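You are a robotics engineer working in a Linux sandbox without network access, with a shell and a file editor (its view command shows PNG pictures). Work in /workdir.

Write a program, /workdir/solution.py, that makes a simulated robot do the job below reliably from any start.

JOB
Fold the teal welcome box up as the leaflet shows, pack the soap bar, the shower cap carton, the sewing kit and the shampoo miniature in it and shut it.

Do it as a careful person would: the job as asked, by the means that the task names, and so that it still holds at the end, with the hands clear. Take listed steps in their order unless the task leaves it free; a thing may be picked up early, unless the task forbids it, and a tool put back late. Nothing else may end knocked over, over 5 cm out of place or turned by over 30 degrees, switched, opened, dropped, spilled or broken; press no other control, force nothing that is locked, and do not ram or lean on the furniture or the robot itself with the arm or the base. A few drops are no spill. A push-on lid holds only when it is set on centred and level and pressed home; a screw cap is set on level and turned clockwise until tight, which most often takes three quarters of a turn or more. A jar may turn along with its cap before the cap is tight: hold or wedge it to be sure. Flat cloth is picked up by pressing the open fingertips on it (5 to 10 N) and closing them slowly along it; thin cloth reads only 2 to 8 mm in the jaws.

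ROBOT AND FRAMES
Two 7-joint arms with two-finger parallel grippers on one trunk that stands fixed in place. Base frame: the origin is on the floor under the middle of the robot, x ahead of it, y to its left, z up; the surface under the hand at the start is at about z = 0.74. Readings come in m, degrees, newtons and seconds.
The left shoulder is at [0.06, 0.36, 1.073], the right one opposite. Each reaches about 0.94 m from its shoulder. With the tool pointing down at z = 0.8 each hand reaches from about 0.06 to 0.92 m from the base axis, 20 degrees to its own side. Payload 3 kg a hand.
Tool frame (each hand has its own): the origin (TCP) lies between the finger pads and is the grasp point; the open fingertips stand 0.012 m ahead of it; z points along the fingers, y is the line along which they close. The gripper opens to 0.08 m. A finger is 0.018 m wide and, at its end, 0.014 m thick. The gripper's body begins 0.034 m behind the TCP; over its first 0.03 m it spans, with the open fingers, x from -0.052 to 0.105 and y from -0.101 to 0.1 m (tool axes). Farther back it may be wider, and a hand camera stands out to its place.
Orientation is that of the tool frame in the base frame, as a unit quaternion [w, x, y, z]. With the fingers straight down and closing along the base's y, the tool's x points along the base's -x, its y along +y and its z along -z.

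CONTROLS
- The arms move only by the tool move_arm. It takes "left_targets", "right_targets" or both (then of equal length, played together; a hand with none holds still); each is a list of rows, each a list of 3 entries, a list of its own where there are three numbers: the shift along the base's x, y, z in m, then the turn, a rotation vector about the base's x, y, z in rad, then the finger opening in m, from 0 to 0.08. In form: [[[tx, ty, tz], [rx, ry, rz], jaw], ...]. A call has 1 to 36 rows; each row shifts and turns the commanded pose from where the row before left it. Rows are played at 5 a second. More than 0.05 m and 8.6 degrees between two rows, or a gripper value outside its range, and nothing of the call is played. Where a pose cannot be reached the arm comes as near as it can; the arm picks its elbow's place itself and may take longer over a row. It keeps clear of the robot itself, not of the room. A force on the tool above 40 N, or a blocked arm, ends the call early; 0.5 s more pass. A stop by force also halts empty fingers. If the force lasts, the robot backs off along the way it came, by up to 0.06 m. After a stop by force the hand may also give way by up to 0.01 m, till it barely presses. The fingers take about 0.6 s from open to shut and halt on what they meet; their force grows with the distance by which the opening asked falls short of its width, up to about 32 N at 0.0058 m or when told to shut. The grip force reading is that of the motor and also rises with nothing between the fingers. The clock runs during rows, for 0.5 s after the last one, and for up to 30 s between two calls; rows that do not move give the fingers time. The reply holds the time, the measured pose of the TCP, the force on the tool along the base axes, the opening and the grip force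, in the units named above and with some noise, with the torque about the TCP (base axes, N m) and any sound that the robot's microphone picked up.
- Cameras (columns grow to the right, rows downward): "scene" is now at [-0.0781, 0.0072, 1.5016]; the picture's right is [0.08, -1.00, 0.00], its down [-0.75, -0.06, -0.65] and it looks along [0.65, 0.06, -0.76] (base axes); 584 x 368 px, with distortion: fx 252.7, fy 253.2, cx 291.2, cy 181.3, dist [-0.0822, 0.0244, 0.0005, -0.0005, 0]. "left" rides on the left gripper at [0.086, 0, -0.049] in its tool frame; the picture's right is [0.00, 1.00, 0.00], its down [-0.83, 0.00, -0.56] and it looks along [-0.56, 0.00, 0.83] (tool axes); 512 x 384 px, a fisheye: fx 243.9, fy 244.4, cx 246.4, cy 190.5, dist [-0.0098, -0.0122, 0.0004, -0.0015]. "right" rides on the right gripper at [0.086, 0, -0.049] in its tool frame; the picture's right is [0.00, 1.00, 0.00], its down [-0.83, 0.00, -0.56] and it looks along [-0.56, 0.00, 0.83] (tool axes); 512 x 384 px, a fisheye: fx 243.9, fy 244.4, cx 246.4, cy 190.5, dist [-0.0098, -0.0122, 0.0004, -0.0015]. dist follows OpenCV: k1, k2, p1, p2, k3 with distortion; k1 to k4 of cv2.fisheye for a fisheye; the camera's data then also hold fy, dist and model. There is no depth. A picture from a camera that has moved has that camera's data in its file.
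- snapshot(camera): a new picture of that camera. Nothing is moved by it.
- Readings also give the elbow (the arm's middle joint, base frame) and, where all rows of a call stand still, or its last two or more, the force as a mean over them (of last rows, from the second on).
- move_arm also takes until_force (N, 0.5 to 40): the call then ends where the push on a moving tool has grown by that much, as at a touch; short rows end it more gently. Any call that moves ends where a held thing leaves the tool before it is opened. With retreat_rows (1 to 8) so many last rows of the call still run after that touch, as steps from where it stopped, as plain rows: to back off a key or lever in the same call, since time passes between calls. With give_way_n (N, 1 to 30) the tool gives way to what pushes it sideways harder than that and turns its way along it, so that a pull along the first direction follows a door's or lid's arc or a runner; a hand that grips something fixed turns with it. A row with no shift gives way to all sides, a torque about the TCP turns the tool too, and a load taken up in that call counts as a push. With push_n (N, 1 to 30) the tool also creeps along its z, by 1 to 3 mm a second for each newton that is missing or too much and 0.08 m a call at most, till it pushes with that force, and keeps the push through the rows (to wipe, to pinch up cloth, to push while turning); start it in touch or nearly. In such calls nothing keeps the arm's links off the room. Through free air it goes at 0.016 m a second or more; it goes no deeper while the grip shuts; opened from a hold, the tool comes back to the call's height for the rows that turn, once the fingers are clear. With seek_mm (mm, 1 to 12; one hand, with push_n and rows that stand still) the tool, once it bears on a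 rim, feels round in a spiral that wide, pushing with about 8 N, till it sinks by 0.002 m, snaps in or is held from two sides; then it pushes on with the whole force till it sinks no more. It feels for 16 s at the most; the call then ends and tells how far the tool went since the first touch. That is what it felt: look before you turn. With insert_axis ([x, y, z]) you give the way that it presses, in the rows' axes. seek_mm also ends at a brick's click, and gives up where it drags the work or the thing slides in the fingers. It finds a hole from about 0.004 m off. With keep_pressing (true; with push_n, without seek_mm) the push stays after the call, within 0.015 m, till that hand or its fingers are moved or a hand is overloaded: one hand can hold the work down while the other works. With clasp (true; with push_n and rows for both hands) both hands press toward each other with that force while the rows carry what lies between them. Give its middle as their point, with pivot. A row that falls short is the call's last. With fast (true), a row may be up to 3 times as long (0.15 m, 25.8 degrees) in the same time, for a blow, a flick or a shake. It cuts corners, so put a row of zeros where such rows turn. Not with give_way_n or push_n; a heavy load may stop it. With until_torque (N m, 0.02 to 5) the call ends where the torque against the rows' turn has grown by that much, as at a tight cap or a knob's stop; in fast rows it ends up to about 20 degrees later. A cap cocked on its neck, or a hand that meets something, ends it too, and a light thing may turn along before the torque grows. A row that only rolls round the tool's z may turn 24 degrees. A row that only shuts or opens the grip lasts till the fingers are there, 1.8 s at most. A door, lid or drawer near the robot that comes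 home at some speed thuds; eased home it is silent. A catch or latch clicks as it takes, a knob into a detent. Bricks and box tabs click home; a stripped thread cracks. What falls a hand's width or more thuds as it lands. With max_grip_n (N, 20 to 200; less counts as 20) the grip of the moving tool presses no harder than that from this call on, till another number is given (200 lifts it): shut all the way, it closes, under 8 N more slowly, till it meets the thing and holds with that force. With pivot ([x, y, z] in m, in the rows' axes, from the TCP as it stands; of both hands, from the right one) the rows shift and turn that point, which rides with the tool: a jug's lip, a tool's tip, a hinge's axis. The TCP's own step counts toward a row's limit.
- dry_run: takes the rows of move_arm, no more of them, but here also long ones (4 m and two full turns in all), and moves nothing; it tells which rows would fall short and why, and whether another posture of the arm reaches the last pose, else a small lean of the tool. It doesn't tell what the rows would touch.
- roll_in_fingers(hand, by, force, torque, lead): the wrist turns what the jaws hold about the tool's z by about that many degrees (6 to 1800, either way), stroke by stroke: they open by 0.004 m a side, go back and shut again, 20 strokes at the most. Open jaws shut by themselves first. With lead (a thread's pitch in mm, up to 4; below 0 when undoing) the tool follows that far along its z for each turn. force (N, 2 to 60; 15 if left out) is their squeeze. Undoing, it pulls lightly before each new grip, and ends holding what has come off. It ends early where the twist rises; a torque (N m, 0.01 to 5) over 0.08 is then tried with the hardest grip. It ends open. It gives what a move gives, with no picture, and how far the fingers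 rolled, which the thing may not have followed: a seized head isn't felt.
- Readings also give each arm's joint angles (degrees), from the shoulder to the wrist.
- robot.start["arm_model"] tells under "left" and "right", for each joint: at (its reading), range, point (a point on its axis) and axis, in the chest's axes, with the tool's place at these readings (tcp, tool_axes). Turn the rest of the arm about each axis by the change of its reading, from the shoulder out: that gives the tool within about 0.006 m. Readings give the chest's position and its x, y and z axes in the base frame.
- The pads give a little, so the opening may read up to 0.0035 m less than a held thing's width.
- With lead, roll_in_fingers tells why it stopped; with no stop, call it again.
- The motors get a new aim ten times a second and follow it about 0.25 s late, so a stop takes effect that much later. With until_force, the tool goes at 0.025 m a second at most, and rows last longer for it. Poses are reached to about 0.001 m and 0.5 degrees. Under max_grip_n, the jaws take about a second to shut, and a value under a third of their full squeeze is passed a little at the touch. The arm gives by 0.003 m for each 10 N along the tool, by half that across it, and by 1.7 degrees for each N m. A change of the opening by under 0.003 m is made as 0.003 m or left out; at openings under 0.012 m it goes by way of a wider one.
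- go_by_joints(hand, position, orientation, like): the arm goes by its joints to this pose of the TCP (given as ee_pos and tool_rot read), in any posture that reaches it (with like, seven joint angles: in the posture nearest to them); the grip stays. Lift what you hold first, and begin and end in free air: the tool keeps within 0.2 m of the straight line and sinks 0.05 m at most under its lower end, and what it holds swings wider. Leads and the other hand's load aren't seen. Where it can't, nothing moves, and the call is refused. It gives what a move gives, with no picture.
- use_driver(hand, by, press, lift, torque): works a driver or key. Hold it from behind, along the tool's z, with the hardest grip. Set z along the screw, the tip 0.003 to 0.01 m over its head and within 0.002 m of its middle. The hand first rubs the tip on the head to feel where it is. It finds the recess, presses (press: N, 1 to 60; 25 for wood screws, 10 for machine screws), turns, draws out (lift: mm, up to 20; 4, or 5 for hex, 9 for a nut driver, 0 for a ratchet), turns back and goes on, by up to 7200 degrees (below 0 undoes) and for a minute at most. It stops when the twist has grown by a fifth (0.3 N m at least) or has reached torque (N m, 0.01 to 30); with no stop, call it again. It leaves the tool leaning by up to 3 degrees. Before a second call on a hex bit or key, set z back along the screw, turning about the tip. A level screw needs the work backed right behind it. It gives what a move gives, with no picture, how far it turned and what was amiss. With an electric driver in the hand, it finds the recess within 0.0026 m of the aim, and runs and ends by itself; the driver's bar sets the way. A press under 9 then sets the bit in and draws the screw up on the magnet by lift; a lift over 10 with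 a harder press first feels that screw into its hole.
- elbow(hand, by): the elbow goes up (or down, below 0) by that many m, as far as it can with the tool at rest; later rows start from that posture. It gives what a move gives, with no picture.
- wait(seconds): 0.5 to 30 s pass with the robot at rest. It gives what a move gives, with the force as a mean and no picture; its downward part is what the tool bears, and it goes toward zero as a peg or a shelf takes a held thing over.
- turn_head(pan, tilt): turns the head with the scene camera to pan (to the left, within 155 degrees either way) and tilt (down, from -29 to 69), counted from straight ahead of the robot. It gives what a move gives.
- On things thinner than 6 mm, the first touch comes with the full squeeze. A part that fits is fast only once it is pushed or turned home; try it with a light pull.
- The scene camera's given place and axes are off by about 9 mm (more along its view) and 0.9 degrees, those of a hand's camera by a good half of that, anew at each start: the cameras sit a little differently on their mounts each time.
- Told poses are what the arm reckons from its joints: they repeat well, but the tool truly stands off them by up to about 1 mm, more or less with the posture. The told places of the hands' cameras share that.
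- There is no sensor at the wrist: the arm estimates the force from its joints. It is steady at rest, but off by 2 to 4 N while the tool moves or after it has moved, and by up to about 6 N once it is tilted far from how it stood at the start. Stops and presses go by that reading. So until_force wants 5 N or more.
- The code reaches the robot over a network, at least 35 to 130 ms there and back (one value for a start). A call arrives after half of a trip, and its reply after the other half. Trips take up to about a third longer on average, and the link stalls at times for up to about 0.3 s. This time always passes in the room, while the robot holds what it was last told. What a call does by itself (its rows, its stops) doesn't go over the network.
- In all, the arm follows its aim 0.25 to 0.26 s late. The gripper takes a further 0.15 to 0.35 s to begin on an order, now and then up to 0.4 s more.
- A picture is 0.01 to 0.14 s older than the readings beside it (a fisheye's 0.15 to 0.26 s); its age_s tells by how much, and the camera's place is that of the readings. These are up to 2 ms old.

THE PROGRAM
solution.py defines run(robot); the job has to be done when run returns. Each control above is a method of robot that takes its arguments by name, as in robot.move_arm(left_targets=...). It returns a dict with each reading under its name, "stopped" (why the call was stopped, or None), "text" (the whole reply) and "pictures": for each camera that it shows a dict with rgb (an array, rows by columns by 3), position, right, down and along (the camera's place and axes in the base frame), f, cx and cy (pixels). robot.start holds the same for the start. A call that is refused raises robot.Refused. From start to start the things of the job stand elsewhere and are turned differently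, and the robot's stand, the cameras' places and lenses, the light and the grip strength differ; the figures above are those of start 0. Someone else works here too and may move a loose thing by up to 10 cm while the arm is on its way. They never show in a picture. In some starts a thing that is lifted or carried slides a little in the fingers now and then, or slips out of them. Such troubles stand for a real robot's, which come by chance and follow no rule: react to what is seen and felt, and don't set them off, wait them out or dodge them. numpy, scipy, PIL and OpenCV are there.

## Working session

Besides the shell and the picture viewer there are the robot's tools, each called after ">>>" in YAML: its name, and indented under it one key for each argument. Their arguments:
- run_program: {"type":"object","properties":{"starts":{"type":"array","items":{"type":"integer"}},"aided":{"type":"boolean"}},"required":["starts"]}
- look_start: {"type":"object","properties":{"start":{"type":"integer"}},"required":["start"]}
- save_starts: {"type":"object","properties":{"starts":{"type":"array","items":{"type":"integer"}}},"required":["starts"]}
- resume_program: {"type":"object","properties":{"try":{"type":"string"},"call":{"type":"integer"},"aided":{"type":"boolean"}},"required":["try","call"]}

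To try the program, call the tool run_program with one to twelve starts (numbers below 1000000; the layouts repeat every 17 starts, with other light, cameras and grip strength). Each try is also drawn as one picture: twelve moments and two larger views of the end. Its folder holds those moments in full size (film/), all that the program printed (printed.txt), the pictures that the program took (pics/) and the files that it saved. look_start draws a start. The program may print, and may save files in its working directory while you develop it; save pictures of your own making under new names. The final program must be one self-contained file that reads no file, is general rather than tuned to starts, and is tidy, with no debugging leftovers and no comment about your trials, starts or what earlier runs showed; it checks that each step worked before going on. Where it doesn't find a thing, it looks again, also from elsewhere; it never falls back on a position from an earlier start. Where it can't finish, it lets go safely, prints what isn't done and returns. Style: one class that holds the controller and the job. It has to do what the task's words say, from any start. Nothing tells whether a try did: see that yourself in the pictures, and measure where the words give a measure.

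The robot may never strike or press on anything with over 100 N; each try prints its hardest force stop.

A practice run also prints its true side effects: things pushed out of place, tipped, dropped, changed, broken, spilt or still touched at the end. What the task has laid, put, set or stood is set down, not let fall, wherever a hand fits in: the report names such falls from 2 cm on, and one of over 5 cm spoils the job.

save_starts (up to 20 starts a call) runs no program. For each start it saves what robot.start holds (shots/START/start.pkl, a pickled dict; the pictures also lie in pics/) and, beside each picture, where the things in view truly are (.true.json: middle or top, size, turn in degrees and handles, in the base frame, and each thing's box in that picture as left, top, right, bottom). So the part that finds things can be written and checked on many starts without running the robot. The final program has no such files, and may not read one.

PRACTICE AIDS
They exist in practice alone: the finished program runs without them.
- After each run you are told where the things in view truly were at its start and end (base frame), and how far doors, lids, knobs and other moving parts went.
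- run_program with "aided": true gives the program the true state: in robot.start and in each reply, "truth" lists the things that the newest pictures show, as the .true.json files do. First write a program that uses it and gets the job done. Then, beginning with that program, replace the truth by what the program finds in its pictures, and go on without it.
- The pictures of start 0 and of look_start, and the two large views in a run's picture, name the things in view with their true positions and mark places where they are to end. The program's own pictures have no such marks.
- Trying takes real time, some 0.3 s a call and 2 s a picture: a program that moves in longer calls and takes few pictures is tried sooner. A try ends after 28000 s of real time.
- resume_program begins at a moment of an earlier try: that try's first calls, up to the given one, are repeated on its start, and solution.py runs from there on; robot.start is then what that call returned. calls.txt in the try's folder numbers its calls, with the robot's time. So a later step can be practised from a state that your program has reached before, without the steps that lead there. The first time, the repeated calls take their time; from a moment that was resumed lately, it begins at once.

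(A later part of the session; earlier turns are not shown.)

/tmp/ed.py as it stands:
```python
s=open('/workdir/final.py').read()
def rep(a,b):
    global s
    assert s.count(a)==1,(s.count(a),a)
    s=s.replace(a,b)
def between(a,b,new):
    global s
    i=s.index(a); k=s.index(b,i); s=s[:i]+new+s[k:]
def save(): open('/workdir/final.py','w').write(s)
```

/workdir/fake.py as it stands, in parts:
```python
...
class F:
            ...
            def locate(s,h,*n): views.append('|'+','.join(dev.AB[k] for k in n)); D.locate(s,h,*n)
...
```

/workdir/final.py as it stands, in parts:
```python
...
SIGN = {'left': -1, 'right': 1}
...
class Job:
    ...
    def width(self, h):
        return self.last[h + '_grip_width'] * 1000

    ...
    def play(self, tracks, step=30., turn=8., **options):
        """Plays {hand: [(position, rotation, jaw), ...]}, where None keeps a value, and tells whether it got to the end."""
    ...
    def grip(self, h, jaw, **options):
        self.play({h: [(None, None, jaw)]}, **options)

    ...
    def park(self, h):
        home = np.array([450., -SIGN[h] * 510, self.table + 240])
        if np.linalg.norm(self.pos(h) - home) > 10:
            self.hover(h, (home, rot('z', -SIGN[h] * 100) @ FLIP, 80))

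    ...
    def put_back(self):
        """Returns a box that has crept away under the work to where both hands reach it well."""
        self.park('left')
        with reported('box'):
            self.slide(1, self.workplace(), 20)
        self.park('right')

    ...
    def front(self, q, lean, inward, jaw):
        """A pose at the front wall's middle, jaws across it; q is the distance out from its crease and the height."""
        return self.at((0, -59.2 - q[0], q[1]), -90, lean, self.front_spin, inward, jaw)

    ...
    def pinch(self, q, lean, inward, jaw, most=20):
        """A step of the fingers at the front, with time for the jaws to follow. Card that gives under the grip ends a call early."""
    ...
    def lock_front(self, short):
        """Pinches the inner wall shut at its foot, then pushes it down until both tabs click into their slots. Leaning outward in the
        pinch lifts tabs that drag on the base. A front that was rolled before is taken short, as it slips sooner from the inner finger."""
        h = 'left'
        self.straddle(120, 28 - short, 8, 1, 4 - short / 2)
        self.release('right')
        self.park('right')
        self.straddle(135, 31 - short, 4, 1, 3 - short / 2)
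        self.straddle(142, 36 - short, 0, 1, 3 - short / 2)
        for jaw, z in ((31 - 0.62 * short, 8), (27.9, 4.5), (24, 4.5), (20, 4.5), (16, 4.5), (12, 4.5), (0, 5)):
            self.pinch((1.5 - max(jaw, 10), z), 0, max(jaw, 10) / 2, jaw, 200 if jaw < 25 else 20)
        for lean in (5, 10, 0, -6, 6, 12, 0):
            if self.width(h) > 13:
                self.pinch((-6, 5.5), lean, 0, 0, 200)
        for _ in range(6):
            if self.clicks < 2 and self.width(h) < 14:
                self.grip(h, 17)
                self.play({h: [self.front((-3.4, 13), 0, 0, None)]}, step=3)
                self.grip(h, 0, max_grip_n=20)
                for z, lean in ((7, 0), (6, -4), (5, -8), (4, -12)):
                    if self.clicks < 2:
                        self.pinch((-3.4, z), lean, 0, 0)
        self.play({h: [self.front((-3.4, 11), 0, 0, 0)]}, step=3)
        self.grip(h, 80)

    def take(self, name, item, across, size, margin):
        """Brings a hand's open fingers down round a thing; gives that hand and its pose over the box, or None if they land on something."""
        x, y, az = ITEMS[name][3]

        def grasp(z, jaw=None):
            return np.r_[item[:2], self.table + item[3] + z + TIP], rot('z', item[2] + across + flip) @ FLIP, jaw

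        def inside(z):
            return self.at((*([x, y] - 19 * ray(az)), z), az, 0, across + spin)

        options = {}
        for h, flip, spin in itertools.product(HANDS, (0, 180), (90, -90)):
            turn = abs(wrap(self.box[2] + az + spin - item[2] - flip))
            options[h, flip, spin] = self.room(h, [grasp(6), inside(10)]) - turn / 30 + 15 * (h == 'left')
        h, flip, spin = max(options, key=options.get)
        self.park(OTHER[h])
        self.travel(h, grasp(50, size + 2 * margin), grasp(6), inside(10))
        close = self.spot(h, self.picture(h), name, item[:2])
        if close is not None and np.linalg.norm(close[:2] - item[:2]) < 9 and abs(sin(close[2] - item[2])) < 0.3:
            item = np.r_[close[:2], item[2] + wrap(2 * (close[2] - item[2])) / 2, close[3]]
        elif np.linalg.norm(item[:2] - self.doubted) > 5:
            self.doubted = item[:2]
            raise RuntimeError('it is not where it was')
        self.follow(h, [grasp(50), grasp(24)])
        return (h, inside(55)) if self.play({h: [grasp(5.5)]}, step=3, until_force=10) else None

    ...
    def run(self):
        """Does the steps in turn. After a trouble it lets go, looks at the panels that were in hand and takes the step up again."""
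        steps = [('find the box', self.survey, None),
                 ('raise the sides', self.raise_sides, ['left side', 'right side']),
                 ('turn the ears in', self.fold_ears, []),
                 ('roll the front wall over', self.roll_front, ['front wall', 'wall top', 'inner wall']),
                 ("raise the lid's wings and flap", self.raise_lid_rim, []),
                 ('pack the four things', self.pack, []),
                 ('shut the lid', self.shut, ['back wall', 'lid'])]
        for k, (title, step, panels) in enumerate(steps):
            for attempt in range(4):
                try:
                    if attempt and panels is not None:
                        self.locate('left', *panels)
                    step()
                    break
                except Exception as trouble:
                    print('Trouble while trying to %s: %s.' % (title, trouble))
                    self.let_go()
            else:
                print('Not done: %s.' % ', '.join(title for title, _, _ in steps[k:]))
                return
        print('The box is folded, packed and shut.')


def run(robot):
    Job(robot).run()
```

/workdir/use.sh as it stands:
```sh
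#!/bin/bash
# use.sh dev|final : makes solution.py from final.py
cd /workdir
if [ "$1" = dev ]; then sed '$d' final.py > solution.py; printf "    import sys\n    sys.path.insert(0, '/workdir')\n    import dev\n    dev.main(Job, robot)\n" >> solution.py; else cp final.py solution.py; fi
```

```bash
cd /workdir && for d in runs/086_* runs/088_*; do echo "== $d"; awk '/Tlock_.gri:916/{f=1} f&&/Tlock_|click|reach/{print} /== raise_lid_rim/{f=0}' $d/log.txt | sed -E 's/Tlock_.//; s/  +/ /g; s/ \(row.*//' | cut -c1-100 | tr '\n' ';' | sed -E 's/#[0-9]+ //g; s/ L \[ ?-?[0-9.]+ / [/g' | cut -c1-700; echo; done | head -80
```

```text
== runs/086_start100
gri:916 [-56.1 4.4] F[-1 0 2] w15.2 g2 | WT=74 IW=98;gri:918 [-55.7 12.7] F[-1 0 0] w9.2 g20 | IW=108;pin:921 [-55.7 7.3] F[-1 0 1] w9.2 g20 | ;pin:921 [-54.9 7.1] F[0 1 3] w9.5 g20 | WT=75 IW=105; ! heard: click, click;pin:921 [-54.7 6.6] F[0 1 5] w10.6 g20 | WT=79 IW=101;gri:923 [-55.5 10.9] F[-2 1 1] w80.1 g0 | IW=100;

== runs/086_start101
gri:916 [-57.3 4.5] F[-1 0 0] w17.3 g0 | ;gri:918 [-57.7 12.7] F[ 0 -1 0] w9.4 g20 | ;pin:921 [-56.8 12.8] F[ 0 -4 12] w9.4 g21 | ;pin:921 [-56.4 12.4] F[ 1 -5 14] w9.6 g21 | WT=76 IW=104; ! heard: click, click;pin:921 [-56.3 12.1] F[ 0 -5 15] w10.8 g23 | WT=80 IW=101;gri:923 [-57.6 11.5] F[ 0 -1 1] w79.9 g0 | IW=99;

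== runs/086_start107
gri:916 [-55.7 4.9] F[-2 -2 -2] w15.7 g3 | WT=74 IW=97;gri:918 [-56. 13.6] F[-2 -2 -2] w9.3 g20 | WT=72 IW=108;pin:921 [-55.9 7.2] F[-2 -1 0] w9.3 g21 | ;pin:921 [-55.5 6.8] F[-2 -1 2] w9.3 g20 | WT=75 IW=106;pin:921 [-54.6 7.2] F[-4 -1 2] w10.4 g21 | WT=79 IW=101 BW=2; ! heard: click, click;pin:921 [-54.4 7.3] F[-2 -2 7] w11.3 g21 | ;gri:923 [-55.6 11.3] F[-2 1 -2] w79.5 g0 | IW=100 BW=-0;

== runs/086_start109
gri:916 [-55.8 5.2] F[ 0 -1 1] w15.4 g2 | WT=73 IW=98;gri:918 [-56.3 12.5] F[ 1 -2 0] w9.2 g18 | IW=108;pin:921 [-56.5 7.1] F[ 1 -2 1] w9.2 g18 | ;pin:921 [-55.6 6.7] F[ 1 -1 3] w9.5 g18 | FW=90 WT=75 IW=106;pin:921 [-54.7 7.5] F[0 1 4] w10.3 g21 | WT=79 IW=102 BW=2; ! heard: click, click;pin:921 [-53.9 8.4] F[ 1 -1 6] w11.1 g22 | ;gri:923 [-56.2 10.8] F[ 0 -1 1] w79.7 g0 | IW=100 BW=-0;

== runs/086_start110
gri:916 [-56.1 4.3] F[0 0 0] w15.1 g3 | WT=73 IW=98;gri:918 [-56. 12.5] F[0 1 1] w9.4 g21 | IW=108;pin:921 [-56.3 7.1] F[1 0 2] w9.4 g21 | ;pin:921 [-55.6 6.8] F[1 1 2] w9.4 g21 | WT=75 IW=106;pin:921 [-55.2 7.4] F[1 1 3] w10.1 g22 | WT=78 IW=102 BW=2; ! heard: click, click;pin:921 [-54. 8.5] F[ 0 -1 7] w11.2 g22 | ;gri:923 [-56.2 11.1] F[ 0 -1 -1] w79.9 g0 | IW=100 BW=-0;

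== runs/086_start111
gri:916 [-56. 4.6] F[-1 0 1] w17.3 g0 | ;gri:918 [-56. 13.3] F[-2 0 0] w9.3 g19 | ;pin:921 [-54.6 13. ] F[-1 -1 10] w9.3 g19 | WT=72;pin:921 [-55. 12.8] F[ 0 -4 13] w9.8 g18 | FW=91 WT=77 IW=104; ! heard: click, click;pin:921 [-54.6 12.4] F[ 1 -6 14] w10.9 g18 | WT=80 IW=101;gri:923 [-56.2 11. ] F[0 0 1] w79.7 g0 | IW=99;

== runs/086_start112
gri:916 [-56.3 5.1] F[1 0 0] w17.1 g0 | IW=108;gri:918 [-55.9 13.1] F[-1 1 -1] w9.3 g20 | ;pin:921 [-54.8 13. ] F[ 1 -3 10] w9.3 g20 | ;pin:921 [-54.3 12.6] F[ 2 -3 12] w9.6 g22 | WT=76 IW=104; ! heard: click, click;pin:921 [-53.9 12.3] F[ 1 -2 11] w10.7 g19 | WT=80 IW=101;gri:923 [-56.1 11.6] F[-1 1 -1] w79.8 g0 | IW=99;

== runs/086_start113
gri:916 [-56.5 4.5] F[ 2 -1 1] w15.6 g2 | WT=74 IW=97;gri:918 [-56. 12.6] F[1 1 1] w9.2 g19 | WT=72 IW=108;pin:921 [-56.2 6.7] F[1 1 1] w9.2 g19 | ;pin:921 [-55.1 6.5] F[1 2 3] w9.5 g19 | FW=90 WT=74 IW=106;pin:921 [-54.8 8.1] F[1 2 6] w9.9 g21 | WT=77 IW=104 BW=2;pin:921 [-54.6 8.1] F[ 2 -2 9] w11.2 g22 | ; ! left hand out of reach, approached as far as the arm can: row 1;gri:916 [-54.2 9.7] F[ 2 -2 0] w17.0 g0 | IW=102 BW=-0;gri:918 [-56.7 7.1] F[ 1 -1 0] w9.5 g24 | WT=79;pin:921 [-55.9 7.2] F[ 1 -3 11] w9.5 g24 | ; ! heard: click, click;pin:921 [-55.6 6.7] F[ 2 -6 13] w9.5 g19 | ;gri:923 [-57.3 4.9] F[2 0 0] w79.9 g0 | IW=99;

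== runs/086_start115
gri:916 [-55.9 4.9] F[-1 -2 0] w16.4 g3 | WT=74 IW=96;gri:918 [-56.1 13.2] F[ 0 -1 -1] w9.2 g18 | WT=72 IW=108;pin:921 [-56.3 6.9] F[ 0 0 -1] w9.2 g18 | ;pin:921 [-55.9 6.6] F[ 0 -1 0] w9.4 g16 | lfe=90 WT=75 IW=106;pin:921 [-54.9 7.3] F[0 0 3] w10.4 g16 | WT=79 IW=102;pin:921 [-54.1 7.5] F[0 0 6] w11.4 g17 | BW=2;gri:916 [-52.5 10.1] F[0 0 1] w17.4 g0 | IW=100 BW=-0;gri:918 [-56.1 13.2] F[ 0 -1 0] w9.6 g18 | WT=80;pin:921 [-55. 13.2] F[ 2 -4 11] w9.6 g18 | ; ! heard: click, click;pin:921 [-54.4 12.7] F[ 4 -5 12] w9.8 g16 | ;gri:923 [-55.8 11. ] F[ 1 -1 -1] w80.0 g0 | ;

== runs/086_start116
gri:916 [-55.7 4.7] F[ 0 1 -1] w16.4 g2 | WT=75 IW=96;gri:918 [-56.5 12.4] F[0 1 0] w9.4 g21 | WT=72 IW=108;pin:921 [-55.7 7.1] F[0 1 0] w9.4 g21 | ;pin:921 [-54.9 6.6] F[0 2 3] w9.4 g21 | WT=74 IW=106;pin:921 [-55.2 6.7] F[0 1 4] w10.1 g22 | WT=78 IW=102; ! heard: click, click;pin:921 [-54.7 7.4] F[2 0 7] w11.2 g22 | BW=2;gri:923 [-56.2 11.2] F[1 1 0] w80.1 g0 | IW=100 BW=-0;

== runs/086_start97

== runs/086_start99
gri:916 [-55.6 5.2] F[-2 0 -2] w16.6 g3 | WT=74 IW=96;gri:918 [-55.7 13.2] F[-1 0 -1] w9.2 g21 | WT=72 IW=108;pin:921 [-55.7 6.9] F[-1 0 -2] w9.2 g22 | ;pin:921 [-55.4 6.9] F[-1 2 0] w9.2 g22 | WT=75 IW=106;pin:921 [-54.7 8. ] F[-2 0 2] w10.1 g21 | WT=78 IW=102 BW=2;pin:921 [-54.3 8.2] F[-2 -4 6] w11.3 g21 | ; ! left hand out of reach, approached as far as the arm can: row 1;gri:916 [-53. 10.2] F[-3 0 -1] w17.0 g0 | BW=-0;gri:918 [-58.2 7.2] F[ 0 -1 -2] w9.5 g22 | ;pin:921 [-56.6 7.1] F[ 2 -5 10] w9.5 g21 | ; ! heard: click, click;pin:921 [-56.8 6.8] F[ 3 -4 10] w9.7 g22 | ;gri:923 [-58.1 5. ] F[ 1 -1 -2] w80.0 g0 | IW=99;

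== runs/088_start120
gri:916 [-56.3 4.8] F[-1 -3 -1] w15.6 g3 | WT=74 IW=97;gri:918 [-56.2 13. ] F[ 1 -2 -1] w9.1 g22 | WT=72 IW=108;pin:921 [-55.9 6.7] F[ 0 -3 -1] w9.1 g21 | ;pin:921 [-55.5 6.7] F[ 0 -2 2] w9.1 g22 | WT=74 IW=106;pin:921 [-54.9 6.9] F[ 0 -2 5] w10.3 g22 | WT=78 IW=102; ! heard: click, click;pin:921 [-53.8 7.5] F[ 1 -5 8] w11.0 g22 | BW=2;gri:923 [-56.2 10.9] F[-1 -2 0] w80.2 g0 | IW=100 BW=-0;

== runs/088_start124
gri:916 [-56.1 5.2] F[0 1 0] w17.2 g0 | IW=108;gri:918 [-55.8 12.6] F[1 1 1] w9.2 g20 | ;pin:921 [-55.1 12.8] F[ 2 -3 12] w9.2 g20 | ;pin:921 [-53.8 12.2] F[ 2 -1 11] w9.6 g21 | WT=76 IW=104; ! heard: click, click;pin:921 [-53.4 11.9] F[ 2 -1 13] w10.6 g23 | WT=80 IW=101;gri:923 [-56.4 11.1] F[0 1 0] w80.0 g0 | IW=99;

== runs/088_start126
gri:916 [-55.3 5.2] F[0 0 0] w16.0 g2 | WT=74 IW=97;gri:918 [-55.8 12.6] F[ 1 -1 0] w9.2 g19 | WT=72 IW=108;pin:921 [-55.9 6.6] F[ 0 -1 1] w9.2 g19 | ;pin:921 [-55.4 6.7] F[ 0 -2 4] w9.5 g19 | WT=75 IW=105;pin:921 [-54.2 7.3] F[0 0 5] w10.3 g23 | WT=78 IW=102;pin:921 [-53.6 7.7] F[ 1 -1 8] w11.2 g22 | BW=2; ! left hand out of reach, approached as far as the arm can: row 1;gri:916 [-51.9 10.5] F[ 0 -1 0] w17.3 g0 | IW=100 BW=-0;gri:918 [-59.4 6.8] F[ 0 -1 -2] w9.5 g24 | WT=80;pin:921 [-58.7 6.8] F[ 0 -5 9] w9.5 g24 | ; ! heard: click, click;pin:921 [-57.7 6.4] F[ 3 -5 12] w9.5 g19 | ;gri:923 [-59.1 4.8] F[-1 -2 -1] w80.0 g0 | ;

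== runs/088_start129
gri:916 [-56.2 4.5] F[ 1 0 -2] w15.3 g2 | WT=73 IW=98;gri:918 [-56.3 12.7] F[ 1 -2 -4] w9.4 g18 | IW=108;pin:921 [-56.3 6.9] F[ 2 -1 -4] w9.4 g18 | ;pin:921 [-55.8 6.8] F[ 0 -1 0] w9.4 g18 | IW=106 BW=2;pin:921 [-54.6 7.4] F[ 0 -2 1] w10.1 g22 | WT=77 IW=103;pin:921 [-54.4 8. ] F[ 0 -5 5] w11.1 g21 | ; ! left hand out of reach, approached as far as the arm can: row 1;gri:916 [-53.6 9.9] F[ 1 -1 -4] w17.0 g0 | BW=-0;gri:918 [-57.9 7.3] F[ 0 -1 -4] w9.4 g23 | ;pin:921 [-56.6 6.9] F[ 1 -4 8] w9.4 g22 | ; ! heard: click, click;pin:921 [-55.8 6.6] F[ 0 -6 10] w9.6 g23 | WT=79 IW=101;gri:923 [-57.3 4.9] F[ 0 -1 -3] w80.0 g0 | IW=100;

== runs/088_start130
gri:916 [-55.5 5.3] F[3 1 0] w16.2 g2 | WT=75 IW=96;gri:918 [-55.6 12.9] F[ 3 -1 -2] w9.2 g22 | WT=72 IW=108;pin:921 [-55.6 7.1] F[3 0 1] w9.2 g22 | ;pin:921 [-55.2 6.8] F[3 1 1] w9.2 g22 | WT=75 IW=106;pin:921 [-54.6 7.5] F[2 0 2] w10.2 g23 | WT=79 IW=101; ! heard: click, click;pin:921 [-54.4 8.3] F[ 3 -2 6] w11.2 g23 | BW=2;gri:923 [-56. 11.] F[ 3 1 -2] w79.5 g0 | IW=100 BW=-0;

== runs/088_start131
gri:916 [-53.6 5.6] F[-1 0 1] w17.0 g0 | BW=-0;gri:918 [-56.5 12.9] F[-1 1 0] w9.2 g20 | ;pin:921 [-55.7 12.7] F[ 1 -4 12] w9.2 g21 | ;pin:921 [-54.6 12.5] F[ 0 -3 12] w9.7 g22 | WT=76 IW=104; ! heard: click, click;pin:921 [-54.1 12.3] F[ 0 -4 12] w10.8 g24 | WT=80 IW=101;gri:923 [-56.8 11.5] F[-1 0 0] w79.9 g0 | IW=99;

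== runs/088_start132
gri:916 [-55.9 5.5] F[ 2 -1 -2] w15.5 g2 | WT=73 IW=98;gri:918 [-55.9 13.1] F[ 3 -1 -1] w9.2 g19 | WT=72 IW=108;pin:921 [-55.9 7.1] F[2 0 1] w9.2 g19 | ;pin:921 [-55. 7. ] F[2 1 2] w9.2 g20 | lfe=90 FW=90 WT=75 IW=106; ! heard: click, click;pin:921 [-54.6 7.3] F[2 1 3] w10.2 g22 | WT=79 IW=101;gri:923 [-56. 11.5] F[ 4 0 -1] w79.9 g0 | IW=100;

== runs/088_start133
gri:916 [-55.7 5.3] F[ 0 1 -1] w16.4 g3 | WT=75 IW=96;gri:918 [-55.9 12.7] F[ 1 -1 -1] w9.4 g18 | WT=72 IW=108;pin:921 [-55.6 7.6] F[1 0 0] w9.4 g18 | ;pin:921 [-55.6 7.1] F[1 0 0] w9.4 g18 | FW=90 WT=75 IW=105;pin:921 [-55. 6.3] F[ 0 -1 2] w10.5 g22 | WT=78 IW=102;pin:921 [-54.7 7.2] F[ 0 -2 4] w11.3 g22 | ;gri:916 [-54.3 7.7] F[ 0 0 -1] w16.8 g0 | IW=100;gri:918 [-56.1 13.7] F[ 1 0 -2] w9.4 g23 | ;pin:921 [-55. 13.1] F[ 3 -4 9] w9.4 g23 | ; ! heard: click, click;pin:921 [-54.6 12.9] F[ 2 -3 10] w9.7 g24 | WT=80;gri:923 [-56.5 11.1] F[ 1 1 -2] w80.0 g0 | ;

== runs/088_start134
gri:916 [-55.8 5.2] F[-1 1 1] w16.5 g2 | WT=74 IW=96;gri:918 [-55.9 13.1] F[-2 1 1] w9.2 g20 | WT=72 IW=108;pin:921 [-56. 7.6] F[-2 0 1] w9.2 g19 | ;pin:921 [-55.7 7.2] F[0 0 2] w9.2 g20 | WT=74 IW=106;pin:921 [-54.6 7.2] F[-1 2 4] w10.2 g18 | WT=79 IW=101; ! heard: click, click;pin:921 [-54. 7.8] F[-1 1 6] w11.6 g18 | BW=2;gri:923 [-56.1 11.1] F[-1 2 1] w79.9 g0 | IW=100 BW=-0;

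== runs/088_start135
gri:916 [-55.3 4.9] F[1 0 1] w17.2 g0 | ;gri:918 [-55.3 12.5] F[ 1 1 -1] w9.2 g19 | ;pin:921 [-54.9 12.3] F[ 4 -3 11] w9.2 g19 | ;pin:921 [-53.9 11.9] F[ 2 -1 10] w9.6 g18 | WT=77 IW=104; ! heard: click, click;pin:921 [-53.6 11.5] F[ 1 -4 15] w10.6 g18 | WT=80 IW=101;gri:923 [-55.9 11. ] F[-1 2 2] w79.5 g0 | IW=99;

== runs/088_start136

== runs/088_start141
gri:916 [-56. 4.4] F[3 1 2] w17.1 g0 | ;gri:918 [-55.9 13. ] F[4 1 0] w9.5 g18 | ;pin:921 [-55.1 12.8] F[ 4 -2 10] w9.5 g18 | ;pin:921 [-54.2 12.6] F[ 5 -4 14] w9.8 g17 | WT=76 IW=104; ! heard: click, click;pin:921 [-53.8 12.2] F[ 3 -2 14] w10.9 g16 | WT=80 IW=101;gri:923 [-56.3 11.5] F[3 0 3] w80.1 g0 | IW=99;
```

```bash
cd /workdir && ls runs/087_start124; cat runs/087_start124/printed.txt; grep -n -i -E "click|reach" runs/087_start124/calls.txt | head -30; sed -n 400,412p runs/087_start124/calls.txt | cut -c1-250; wc -l runs/087_start124/calls.txt; sed -n '/Traise.fol:868/,/== raise_lid_rim/p' runs/088_start131/log.txt | cut -c1-150
```

```text
calls.txt
film
film.png
pics
printed.txt
solution.py
The front wall: the edge slipped off the pad.
Trouble while trying to roll the front wall over: the tabs did not click.
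Trouble while trying to roll the front wall over: the tabs did not click.
Trouble while trying to roll the front wall over: the tabs did not click.
Trouble while trying to roll the front wall over: the tabs did not click.
Not done: roll the front wall over, raise the lid's wings and flap, pack the four things, shut the lid.
400 802.6 s move_arm
401 803.8 s move_arm
402 805.0 s move_arm
403 806.1 s move_arm
404 807.8 s go_by_joints
405 809.0 s move_arm
406 811.4 s move_arm
407 813.5 s move_arm
408 815.7 s move_arm
409 817.3 s move_arm
410 818.7 s move_arm
411 820.1 s move_arm
412 821.6 s move_arm
670 runs/087_start124/calls.txt
#362 Traise.fol:868 L [ -1.5 -40.3  46.1] F[-2 -2  6] w13.2 g0 | LS=87 lfe=96 rfe=96 WT=75 IW=13 BW=-0
#364 Tstrad.pin:889 L [ -1.1 -50.6  46.7] F[-3  2  3] w42.1 g1 | lfe=89 rfe=89 FW=83 WT=81
#366 Tstrad.pin:889 L [ -1.1 -50.2  40.6] F[-2  1  3] w45.4 g0 | FW=85 WT=84
#368 Tstrad.pin:889 L [ -0.9 -46.4  34.5] F[-2  0  3] w39.7 g0 | FW=87 WT=93
#370 Tstrad.pin:889 L [ -1.2 -44.6  28.9] F[-2  0  6] w36.7 g1 | RS=90 lfe=90 rfe=90 WT=98 IW=18
#377 Tstrad.pin:889 L [ -1.2 -45.   20.5] F[-1 -1  4] w33.5 g5 | LS=91 IW=36
#379 Tstrad.pin:889 L [ -0.9 -45.8  15.8] F[-1  0  5] w33.2 g2 | FW=88 IW=42
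   ! #380 stopped in row 3 (left hand): the held thing left the tool; the commanded pose is now the measured o
#382 Tlock_.pin:910 L [ -1.4 -44.4  10.8] F[-2 -1  6] w30.5 g3 | IW=49
   ! #383 stopped in row 4 (left hand): the held thing left the tool; the commanded pose is now the measured o
#385 Tlock_.pin:910 L [  0.1 -47.    4.1] F[-1  0  2] w35.6 g19 | FW=86 WT=84 IW=53
#387 Tlock_.pin:910 L [  0.  -49.4   4. ] F[-1  0  2] w35.1 g23 | WT=80 IW=58
#389 Tlock_.pin:910 L [ -0.3 -50.7   3.8] F[ 0 -1  2] w34.8 g21 | WT=78 IW=61
#391 Tlock_.pin:910 L [ -0.2 -52.8   4. ] F[ 0 -1  2] w34.3 g20 | IW=62
#393 Tlock_.pin:910 L [  0.1 -55.2   4. ] F[0 0 2] w34.3 g21 | WT=76 IW=64
#395 Tlock_.pin:910 L [  0.2 -55.8   4.6] F[0 0 1] w34.0 g19 | IW=66
#397 Tlock_.pin:913 L [ -0.1 -53.6   5.6] F[-1  0  1] w33.8 g19 | WT=73 IW=67
#399 Tlock_.pin:913 L [ -0.7 -53.4   5.6] F[-1  0  1] w10.3 g24 | FW=90 WT=70 IW=108 BW=-2
#401 Tlock_.gri:916 L [ -0.7 -53.6   5.6] F[-1  0  1] w17.0 g0 | BW=-0
#404 Tlock_.gri:918 L [  0.3 -56.5  12.9] F[-1  1  0] w9.2 g20 | 
#406 Tlock_.pin:921 L [ -0.2 -55.7  12.7] F[ 1 -4 12] w9.2 g21 | 
#408 Tlock_.pin:921 L [ -0.7 -54.6  12.5] F[ 0 -3 12] w9.7 g22 | WT=76 IW=104
   ! #409 heard: click, click
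#410 Tlock_.pin:921 L [ -1.  -54.1  12.3] F[ 0 -4 12] w10.8 g24 | WT=80 IW=101
#413 Tlock_.gri:923 L [ -0.2 -56.8  11.5] F[-1  0  0] w79.9 g0 | IW=99
== raise_lid_rim #413
```

```bash
cd /workdir && cp final.py sol_v6.py && python - <<'EOF'
exec(open('/tmp/ed.py').read())
between("        for lean in (5, 10, 0, -6, 6, 12, 0):","    def take(self",'''        for lean in (5, 10, 15, 0, -6, 6, 12, 18, 0):
            if self.width(h) > 13:
                self.pinch((-6, max(5.5, lean / 2)), lean, 0, 0, 200)
        for deeper in (0, 0, 3, 3, 5, 5):
            if self.clicks < 2 and self.width(h) < 14:
                self.grip(h, 17)
                self.play({h: [self.front((-3.4, 13), 0, 0, None)]}, step=3)
                self.grip(h, 0, max_grip_n=20)
                for z, lean in ((7, 0), (6, -4), (5, -8), (4, -12), (7, 0)):
                    if self.clicks < 2:
                        self.pinch((-3.4, z - deeper), lean, 0, 0)
        self.play({h: [self.front((-3.4, 11), 0, 0, 0)]}, step=3)
        self.grip(h, 80)

''')
rep("for attempt in range(4):","for attempt in range(6):")
save()
EOF
cat /tmp/exp_run.py; cat exp.py; ls exp*; sed -n '/def raise_lid_rim/,/def pack/p' final.py; grep -h -E "FLAP=|lid flap" runs/086_*/log.txt runs/088_*/log.txt | grep -c slipped; for d in runs/086_* runs/088_*; do echo -n "$(grep -c 'lid flap: ' $d/log.txt) "; done
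```

```text
j.run()
j.run()
exp.py
exp_all.py
exp_lid1.py
exp_lid2.py
exp_lid3.py
    def raise_lid_rim(self):
        self.park('left')
        self.locate('right')
        for side, s in SIGN.items():
            self.set_panel('right', side + ' lid wing', 93, (92.5 * s, 165), 90 - 90 * s, 32.2)
        self.set_panel('right', 'lid flap', 55, (0, 208.4), 90, 31.6)
        self.put_back()

    def pack(self):
27
1 1 2 1 1 2 2 0 1 1 1 1 5 0 2 0 0 0 1 1 3 0 0 1 
```

```bash
cd /workdir && for d in runs/086_* runs/088_*; do echo "${d##*/}: $(grep -E 'lid flap: |FLAP=' $d/log.txt | sed -n '1,9p' | grep -E '^The|L[0-9]+ r 2' | sed -E 's/^The lid flap: the (edge|right).*/\1/; s/.* ([0-9]+,-[0-9]+,[0-9]+) .*FLAP=([^ ]+).*/\1:\2/' | tr '\n' ' ')"; done
```

```text
086_start100: edge 533,-189,199:2/? 532,-184,199:14/? 531,-179,199:50/? 
086_start101: edge 500,-169,199:5/? 497,-166,199:16/? 498,-161,199:50/? 
086_start107: edge #624 L23 r 2 ok 543 9/0 533,-190,-161 [-0.8  0.1 -0.1] FW=81/89 WT=90/79 IW=90/100 FLAP=1/?   edge #648 L24 r 2 ok 519 10/0 530,-182,-161 [-1.5  0.3  0. ] FW=80/89 WT=90/79 IW=90/100 FLAP=1/?   #678 L25 r 2 ok 470 8/0 528,-174,-162 [-1.5  0.6  0.2] FW=80/89 WT=90/79 IW=90/100 FLAP=13/?   #706 L26 r 2 ok 470 6/0 526,-166,-162 [-1.6 -0.   0. ] FW=79/89 WT=90/79 IW=90/100 FLAP=28/?   #731 L27 r 2 ok 463 10/0 526,-166,-161 [-1.7 -0.   0.1] FW=78/89 WT=90/79 IW=90/100 FLAP=49/?   #749 L28 r 2 ok 465 10/0 528,-165,-162 [-1.5  0.6  0.1] FW=78/89 WT=90/79 IW=90/99 FLAP=49/?   #767 L29 r 2 ok 436 8/0 531,-164,-162 [-1.3  1.  -0.2] FW=79/89 WT=90/79 IW=90/99 FLAP=49/?   
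086_start109: edge 540,-206,200:10/? 537,-200,200:49/? 538,-196,200:48/? 538,-194,199:50/? 
086_start110: edge 523,-185,200:2/2 522,-179,199:16/16 523,-173,198:51/50 
086_start111: edge 540,-186,199:2/1 edge 538,-180,199:2/1 537,-176,199:15/14 533,-157,199:31/31 534,-157,199:34/35 534,-157,199:36/36 535,-156,199:51/52 
086_start112: edge #607 L25 r 2 ok 533 10/0 534,-181,-162 [-0.3 -0.1  0.1] WT=90/80 IW=90/99 FLAP=2/0   edge #631 L26 r 2 ok 533 11/0 530,-172,-162 [-1.5  0.1  0.4] WT=90/80 IW=90/99 FLAP=3/2   #660 L27 r 2 ok 475 5/0 530,-166,-162 [-0.4  0.1  0.2] WT=90/80 IW=90/99 FLAP=16/15   #686 L28 r 2 ok 454 9/0 530,-160,-163 [-0.3  1.8 -0.4] WT=90/80 IW=90/99 FLAP=50/52   #703 L29 r 2 ok 457 11/0 529,-158,-163 [-1.3  1.2  0.1] WT=90/80 IW=90/99 FLAP=51/53   
086_start113: 537,-190,200:13/? 537,-187,200:51/? 
086_start115: edge #679 L25 r 2 ok 543 10/0 513,-203,-159 [-1.2  0.2  0.1] FW=80/89 WT=90/80 IW=90/99 FLAP=8/?   #708 L26 r 2 ok 531 10/0 509,-190,-159 [-0.9  0.3 -0. ] FW=79/89 WT=90/80 IW=90/99 FLAP=35/?   #730 L27 r 2 ok 479 6/0 508,-186,-159 [-1.3  0.6 -0.2] FW=78/89 WT=90/80 IW=90/99 FLAP=50/?   
086_start116: edge 536,-186,199:6/? 534,-181,199:16/? 534,-178,199:51/? 
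086_start97: edge #597 L23 r 2 ok 515 9/0 540,-187,-159 [ 1.2 -0.3 -0.1] FW=81/89 WT=90/82 IW=90/97 FLAP=9/?   #626 L24 r 2 ok 505 10/0 537,-174,-160 [ 1.   1.  -0.3] FW=81/89 WT=90/82 IW=90/97 FLAP=36/?   #649 L25 r 2 ok 448 7/0 536,-171,-160 [ 0.6  1.5 -0.4] FW=81/89 WT=90/82 IW=90/97 FLAP=51/?   
086_start99: edge 530,-184,198:8/? 527,-170,198:35/? 527,-164,197:49/? 524,-158,197:49/? 525,-156,197:50/? 
088_start120: edge 527,-190,201:2/0 edge 524,-184,201:1/0 edge 522,-179,201:2/0 edge 519,-173,200:1/0 edge 
088_start124: 537,-205,199:12/12 533,-193,199:52/54 
088_start126: edge 539,-201,200:1/1 edge 537,-195,199:3/3 535,-191,199:16/16 531,-176,198:56/56 
088_start129: 532,-189,200:15/14 532,-183,199:50/53 
088_start130: 524,-192,198:15/13 525,-189,198:54/55 
088_start131: #565 L21 r 2 ok 579 3/0 545,-180,-162 [ 1.4  0.9 -0.5] WT=90/80 FLAP=12/13   #592 L22 r 2 ok 619 12/0 542,-167,-163 [ 1.   1.4 -0.5] WT=90/80 FLAP=55/56   
088_start132: edge 510,-207,201:7/6 508,-201,200:19/19 505,-193,200:56/54 
088_start133: edge 536,-185,201:7/6 531,-167,200:54/54 
088_start134: edge 528,-186,201:2/0 edge 524,-180,201:2/0 edge 522,-175,200:4/2 520,-170,200:15/14 521,-166,200:51/54 
088_start135: 504,-180,199:14/13 503,-175,199:51/55 
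088_start136: 522,-204,200:12/13 522,-202,199:55/56 
088_start141: edge 538,-201,198:9/8 539,-195,197:51/54 
```

```bash
cd /workdir && python - <<'EOF'
exec(open('/tmp/ed.py').read())
rep("""        self.park('left')
        self.locate('right')
        for side, s in SIGN.items():""","""        self.put_back()
        self.locate('right')
        for side, s in SIGN.items():""")
save()
EOF
cat > exp.py <<'EOF'
import types
Dev=type(j); lock=Dev.lock_front; state={'n':0}
def lock_front(s,short):
    state['n']+=1
    if state['n']==1:
        s.clicks+=2; lock(s,short); s.clicks-=2
        print('skipped latch, clicks',s.clicks)
    else: lock(s,short)
Dev.lock_front=lock_front
Dev.pack=lambda s: None
Dev.shut=lambda s: None
Dev.raise_lid_rim=lambda s: s.put_back() or s.locate('right')
j.run()
EOF
./use.sh dev; python fake.py 3 2>&1 | tail -5; cat fake.py | head -40
```

```text
3    posture #194 ['fold_ears', 'fold_ear'] right [  3. -11.  13. 171.   8.  11.  -3.] room 3 [  3. -11.  13. 171.   8.  11.  -3.]
The box is folded, packed and shut.
end #374 0.0 real 3
| r-180/0/0 . . |RS r0/22/0 . |RS r0/22/0 . |RS r-180/0/0 . | l180/0/0 . . |LS l-180/0/0 . |LS l-180/0/0 . | l180/0/0 . |lbe,rbe . . |lfe,rfe . . |WT . . |FW,WT . . | . .
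"""Dry check against a robot that only follows its rows. usage: fake.py layout..."""
import pickle,numpy as np,sys,lib,dev,solution,lay,os,data,time
from solution import *
from scipy.spatial.transform import Rotation as Rot
OLD={data.number(d)%17:d for d in data.runs('runs/07*')}
class F:
    Refused=KeyError
    def __init__(s,N):
        s.start=pickle.load(open(f'shots/{N}/start.pkl','rb')); s.d=dict(s.start); s.d['text']='';s.d['stopped']=None
        if N in OLD: s.d['pictures']['scene']=data.first(OLD[N])['pic']
    def move_arm(s,**k):
        s.d=dict(s.d)
        for h in('left','right'):
            for t,w,j in k.get(h+'_targets',[]):
                assert np.linalg.norm(t)<=.05 and np.degrees(np.linalg.norm(w))<=8.6 and 0<=j<=.08,(t,w,j)
                s.d[h+'_ee_pos']=list(np.add(s.d[h+'_ee_pos'],t)); s.d[h+'_tool_rot']=lib.R2q(Rot.from_rotvec(w).as_matrix()@lib.q2R(s.d[h+'_tool_rot'])); s.d[h+'_grip_width']=max(j,s.least); s.d[h+'_grasp_force']=10; s.d[h+'_ft_force']=[0,0,25]; s.d['text']='click, click'
        return s.d
    least=0.0027
    def go_by_joints(s,hand,position,orientation,like):
        s.d=dict(s.d); s.d[hand+'_ee_pos']=position; s.d[hand+'_tool_rot']=orientation; s.d[hand+'_joint angles']=like; return s.d
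    def __getattr__(s,k): return lambda **kw: s.d
make=dev.make
for N in map(int,sys.argv[1:]):
    f=F(N); T=lay.things(N); where={n:np.r_[np.array(T[n]['centre'][:2])*1000,T[n]['yaw'],3.5] for n in ITEMS}; views=[]
    def make2(Job):
        D=make(Job)
        class E(D):
            def note(s): pass
            def fit(s,h,pics,pose,names=()):
                s.mount[h]=np.zeros(6)
                for n in names: s.angle[n]=14 if s.angle[n]<5 and 'ear' not in n and len(names)<2 else 30 if 'wall top' in names else 92
                return True
            def view(s,h,xy,bearing,away,height=160):
                t=time.time(); pic=D.view(s,h,xy,bearing,away,height); c=s.p[h][:2]+86*s.R[h][:2,0]-xy; b=np.degrees(np.arctan2(c[1],c[0]))
                views.append('%s%.0f/%.0f/%.0f'%(h[0],wrap(b-bearing),wrap(np.degrees(np.arctan2(s.R[h][1,0],s.R[h][0,0]))-b),np.linalg.norm(c)-away)+('(%.1fs)'%(time.time()-t) if time.time()-t>1.5 else '')); return pic
            def locate(s,h,*n): views.append('|'+','.join(dev.AB[k] for k in n)); D.locate(s,h,*n)
            def keep(s,*a,**k): pass
            def spot(s,h,pic,n,near): return where[n].copy()
            def carry(s,n,i,o):
                f.least=0.034; D.carry(s,n,i,o); f.least=0.0027; x,y,az=ITEMS[n][3]; where[n]=np.r_[s.world(*([x,y]-19*ray(az)),0)[:2],s.box[2]+az+90,3]
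```

>>> run_program:
  starts: [142,143,144,145,146,147,148,149,150,151]
  aided: true

```text
start 142: the program ran to its end; ended at 1035 s after 601 calls; force stops 2, the hardest at 40 N; side effects: none; picture: runs/090_start142/film.png
truly, at the start (base frame, m): teal welcome box middle [0.572, -0.337, 0.741], turned -147.0 degrees; soap bar middle [0.609, 0.033, 0.752], turned -156.0 degrees; teal welcome box inside top [0.573, -0.338, 0.743], turned -147.0 degrees; shower cap carton middle [0.521, 0.0, 0.752], turned -165.0 degrees; sewing kit middle [0.58, 0.111, 0.752], turned -163.0 degrees; shampoo miniature middle [0.493, 0.08, 0.752], turned -154.0 degrees; amenity tray middle [0.551, 0.056, 0.745], turned -160.0 degrees; teal welcome box front wall middle [0.529, -0.27, 0.741], turned to -0.0 degrees (shut 90.0, open 0.0); teal welcome box right side middle [0.473, -0.4, 0.741], turned to 0.0 degrees (shut 90.0, open 0.0); teal welcome box back wall middle [0.615, -0.404, 0.741], turned to -0.0 degrees (shut 90.0, open 0.0); teal welcome box wall top middle [0.516, -0.249, 0.741], turned to 0.0 degrees (shut 90.0, open 0.0); teal welcome box right front ear middle [0.43, -0.331, 0.741], turned to -0.0 degrees (shut 90.0, open 0.0); teal welcome box inner wall middle [0.504, -0.23, 0.741], turned to 0.0 degrees (shut 90.0, open 0.0); teal welcome box right back ear middle [0.516, -0.466, 0.741], turned to 0.0 degrees (shut 90.0, open 0.0); teal welcome box left side middle [0.671, -0.274, 0.741], turned to 0.0 degrees (shut 90.0, open 0.0); teal welcome box left front ear middle [0.627, -0.205, 0.741], turned to -0.0 degrees (shut 90.0, open 0.0)
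truly, at the end (base frame, m): teal welcome box middle [0.521, -0.224, 0.742], turned -160.0 degrees; soap bar middle [0.609, 0.033, 0.752], turned -156.0 degrees; teal welcome box inside top [0.522, -0.225, 0.743], turned -160.0 degrees; shower cap carton middle [0.521, 0.0, 0.752], turned -165.0 degrees; sewing kit middle [0.58, 0.111, 0.752], turned -163.0 degrees; shampoo miniature middle [0.493, 0.08, 0.752], turned -154.0 degrees; teal welcome box left back ear middle [0.61, -0.253, 0.762], turned to 85.2 degrees (shut 90.0, open 0.0); teal welcome box back wall middle [0.549, -0.298, 0.742], turned to -0.0 degrees (shut 90.0, open 0.0); teal welcome box wall top middle [0.502, -0.171, 0.783], turned to 79.2 degrees (shut 90.0, open 0.0); teal welcome box right back ear middle [0.472, -0.302, 0.762], turned to 86.9 degrees (shut 90.0, open 0.0); teal welcome box left side middle [0.612, -0.19, 0.762], turned to 90.3 degrees (shut 90.0, open 0.0); teal welcome box inner wall middle [0.503, -0.175, 0.764], turned to 99.6 degrees (shut 90.0, open 0.0); teal welcome box front wall middle [0.501, -0.168, 0.762], turned to 89.4 degrees (shut 90.0, open 0.0); teal welcome box lid middle [0.574, -0.368, 0.742], turned to 0.1 degrees (shut 90.0, open 0.0); teal welcome box left front ear middle [0.569, -0.147, 0.762], turned to 89.5 degrees (shut 90.0, open 0.0); teal welcome box right side middle [0.431, -0.257, 0.762], turned to 90.7 degrees (shut 90.0, open 0.0)
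truly, parts that move: teal welcome box front wall turns from 90 (shut) to 0 (open) degrees: -0 at the start, -0 to 90.7 on the way, 89.4 at the end; teal welcome box right side turns from 90 (shut) to 0 (open) degrees: 0 at the start, 0 to 159.7 on the way, 90.7 at the end; teal welcome box back wall turns from 90 (shut) to 0 (open) degrees: -0 at the start, -0.3 to 4.8 on the way, -0 at the end; teal welcome box wall top turns from 90 (shut) to 0 (open) degrees: 0 at the start, -0.2 to 98.6 on the way, 79.2 at the end; teal welcome box right front ear turns from 90 (shut) to 0 (open) degrees: -0 at the start, -75.9 to 145.3 on the way, 89.5 at the end; teal welcome box inner wall turns from 90 (shut) to 0 (open) degrees: 0 at the start, -1.2 to 110.4 on the way, 99.6 at the end; teal welcome box right back ear turns from 90 (shut) to 0 (open) degrees: 0 at the start, -75.8 to 147.2 on the way, 86.9 at the end; teal welcome box left side turns from 90 (shut) to 0 (open) degrees: 0 at the start, 0 to 151.8 on the way, 90.3 at the end

start 143: the program ran to its end; ended at 987 s after 576 calls; force stops 2, the hardest at 40 N; side effects: none; picture: runs/090_start143/film.png
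truly, at the start (base frame, m): teal welcome box middle [0.565, -0.285, 0.741], turned -159.0 degrees; soap bar middle [0.578, 0.156, 0.752], turned -54.0 degrees; teal welcome box inside top [0.565, -0.287, 0.743], turned -159.0 degrees; shower cap carton middle [0.628, 0.076, 0.752], turned -63.0 degrees; sewing kit middle [0.507, 0.111, 0.752], turned -61.0 degrees; shampoo miniature middle [0.555, 0.032, 0.752], turned -52.0 degrees; teal welcome box back wall middle [0.594, -0.359, 0.741], turned to -0.0 degrees (shut 90.0, open 0.0); teal welcome box right side middle [0.456, -0.328, 0.741], turned to 0.0 degrees (shut 90.0, open 0.0); teal welcome box right back ear middle [0.485, -0.401, 0.741], turned to 0.0 degrees (shut 90.0, open 0.0); teal welcome box front wall middle [0.536, -0.211, 0.741], turned to -0.0 degrees (shut 90.0, open 0.0); teal welcome box lid middle [0.621, -0.429, 0.741], turned to -0.0 degrees (shut 90.0, open 0.0); teal welcome box wall top middle [0.527, -0.188, 0.741], turned to 0.0 degrees (shut 90.0, open 0.0); teal welcome box right lid wing middle [0.522, -0.47, 0.741], turned to 0.0 degrees (shut 90.0, open 0.0); teal welcome box right front ear middle [0.426, -0.252, 0.741], turned to -0.0 degrees (shut 90.0, open 0.0); teal welcome box left side middle [0.674, -0.242, 0.741], turned to 0.0 degrees (shut 90.0, open 0.0); teal welcome box left back ear middle [0.702, -0.316, 0.741], turned to 0.0 degrees (shut 90.0, open 0.0)
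truly, at the end (base frame, m): teal welcome box middle [0.558, -0.21, 0.742], turned -161.0 degrees; soap bar middle [0.578, 0.156, 0.752], turned -54.0 degrees; teal welcome box inside top [0.558, -0.211, 0.743], turned -161.0 degrees; shower cap carton middle [0.628, 0.076, 0.752], turned -63.0 degrees; sewing kit middle [0.507, 0.111, 0.752], turned -61.0 degrees; shampoo miniature middle [0.555, 0.032, 0.752], turned -52.0 degrees; teal welcome box left back ear middle [0.646, -0.241, 0.762], turned to 82.9 degrees (shut 90.0, open 0.0); teal welcome box back wall middle [0.584, -0.285, 0.742], turned to -0.0 degrees (shut 90.0, open 0.0); teal welcome box wall top middle [0.539, -0.157, 0.783], turned to 79.4 degrees (shut 90.0, open 0.0); teal welcome box left side middle [0.649, -0.178, 0.762], turned to 90.0 degrees (shut 90.0, open 0.0); teal welcome box right back ear middle [0.508, -0.288, 0.762], turned to 85.1 degrees (shut 90.0, open 0.0); teal welcome box inner wall middle [0.54, -0.16, 0.764], turned to 99.4 degrees (shut 90.0, open 0.0); teal welcome box front wall middle [0.538, -0.154, 0.762], turned to 89.4 degrees (shut 90.0, open 0.0); teal welcome box left front ear middle [0.606, -0.133, 0.762], turned to 89.5 degrees (shut 90.0, open 0.0); teal welcome box lid middle [0.609, -0.355, 0.741], turned to 0.0 degrees (shut 90.0, open 0.0); teal welcome box right side middle [0.467, -0.242, 0.762], turned to 90.7 degrees (shut 90.0, open 0.0)
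truly, parts that move: teal welcome box back wall turns from 90 (shut) to 0 (open) degrees: -0 at the start, -0.3 to 5.4 on the way, -0 at the end; teal welcome box right side turns from 90 (shut) to 0 (open) degrees: 0 at the start, 0 to 155.5 on the way, 90.7 at the end; teal welcome box right back ear turns from 90 (shut) to 0 (open) degrees: 0 at the start, -62.4 to 144.3 on the way, 85.1 at the end; teal welcome box front wall turns from 90 (shut) to 0 (open) degrees: -0 at the start, -0 to 91 on the way, 89.4 at the end; teal welcome box lid turns from 90 (shut) to 0 (open) degrees: -0 at the start, -0 to 0.5 on the way, 0 at the end; teal welcome box wall top turns from 90 (shut) to 0 (open) degrees: 0 at the start, -0.2 to 98.6 on the way, 79.4 at the end; teal welcome box right lid wing turns from 90 (shut) to 0 (open) degrees: 0 at the start, 0 to 0.2 on the way, 0.2 at the end; teal welcome box right front ear turns from 90 (shut) to 0 (open) degrees: -0 at the start, -62.5 to 144.7 on the way, 89.5 at the end

start 144: the program ran to its end; ended at 861 s after 507 calls; force stops 0; side effects: none; picture: runs/090_start144/film.png
truly, at the start (base frame, m): teal welcome box middle [0.625, -0.157, 0.741], turned 165.0 degrees; soap bar middle [0.695, 0.19, 0.752], turned -141.0 degrees; teal welcome box inside top [0.624, -0.159, 0.743], turned 165.0 degrees; shower cap carton middle [0.618, 0.135, 0.752], turned -150.0 degrees; sewing kit middle [0.646, 0.258, 0.752], turned -148.0 degrees; shampoo miniature middle [0.57, 0.206, 0.752], turned -139.0 degrees; amenity tray middle [0.632, 0.198, 0.745], turned -145.0 degrees; teal welcome box right side middle [0.511, -0.128, 0.741], turned to 0.0 degrees (shut 90.0, open 0.0); teal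 welcome box right front ear middle [0.532, -0.049, 0.741], turned to -0.0 degrees (shut 90.0, open 0.0); teal welcome box right back ear middle [0.491, -0.204, 0.741], turned to 0.0 degrees (shut 90.0, open 0.0); teal welcome box front wall middle [0.645, -0.08, 0.741], turned to -0.0 degrees (shut 90.0, open 0.0); teal welcome box back wall middle [0.604, -0.235, 0.741], turned to -0.0 degrees (shut 90.0, open 0.0); teal welcome box wall top middle [0.651, -0.057, 0.741], turned to 0.0 degrees (shut 90.0, open 0.0); teal welcome box right lid wing middle [0.481, -0.282, 0.741], turned to 0.0 degrees (shut 90.0, open 0.0); teal welcome box inner wall middle [0.657, -0.035, 0.741], turned to 0.0 degrees (shut 90.0, open 0.0); teal welcome box lid middle [0.585, -0.307, 0.741], turned to -0.0 degrees (shut 90.0, open 0.0)
truly, at the end (base frame, m): teal welcome box middle [0.533, -0.194, 0.742], turned -158.0 degrees; soap bar middle [0.695, 0.19, 0.752], turned -141.0 degrees; teal welcome box inside top [0.534, -0.196, 0.743], turned -158.0 degrees; shower cap carton middle [0.618, 0.135, 0.752], turned -150.0 degrees; sewing kit middle [0.646, 0.258, 0.752], turned -148.0 degrees; shampoo miniature middle [0.57, 0.206, 0.752], turned -139.0 degrees; teal welcome box left back ear middle [0.622, -0.219, 0.762], turned to 86.8 degrees (shut 90.0, open 0.0); teal welcome box back wall middle [0.563, -0.268, 0.742], turned to -0.0 degrees (shut 90.0, open 0.0); teal welcome box wall top middle [0.512, -0.142, 0.783], turned to 79.3 degrees (shut 90.0, open 0.0); teal welcome box left side middle [0.622, -0.158, 0.762], turned to 90.3 degrees (shut 90.0, open 0.0); teal welcome box right back ear middle [0.487, -0.276, 0.762], turned to 83.1 degrees (shut 90.0, open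 0.0); teal welcome box inner wall middle [0.513, -0.146, 0.764], turned to 99.5 degrees (shut 90.0, open 0.0); teal welcome box front wall middle [0.511, -0.139, 0.762], turned to 89.4 degrees (shut 90.0, open 0.0); teal welcome box left front ear middle [0.577, -0.116, 0.762], turned to 89.5 degrees (shut 90.0, open 0.0); teal welcome box lid middle [0.591, -0.337, 0.742], turned to 0.1 degrees (shut 90.0, open 0.0); teal welcome box right side middle [0.444, -0.231, 0.762], turned to 90.4 degrees (shut 90.0, open 0.0)
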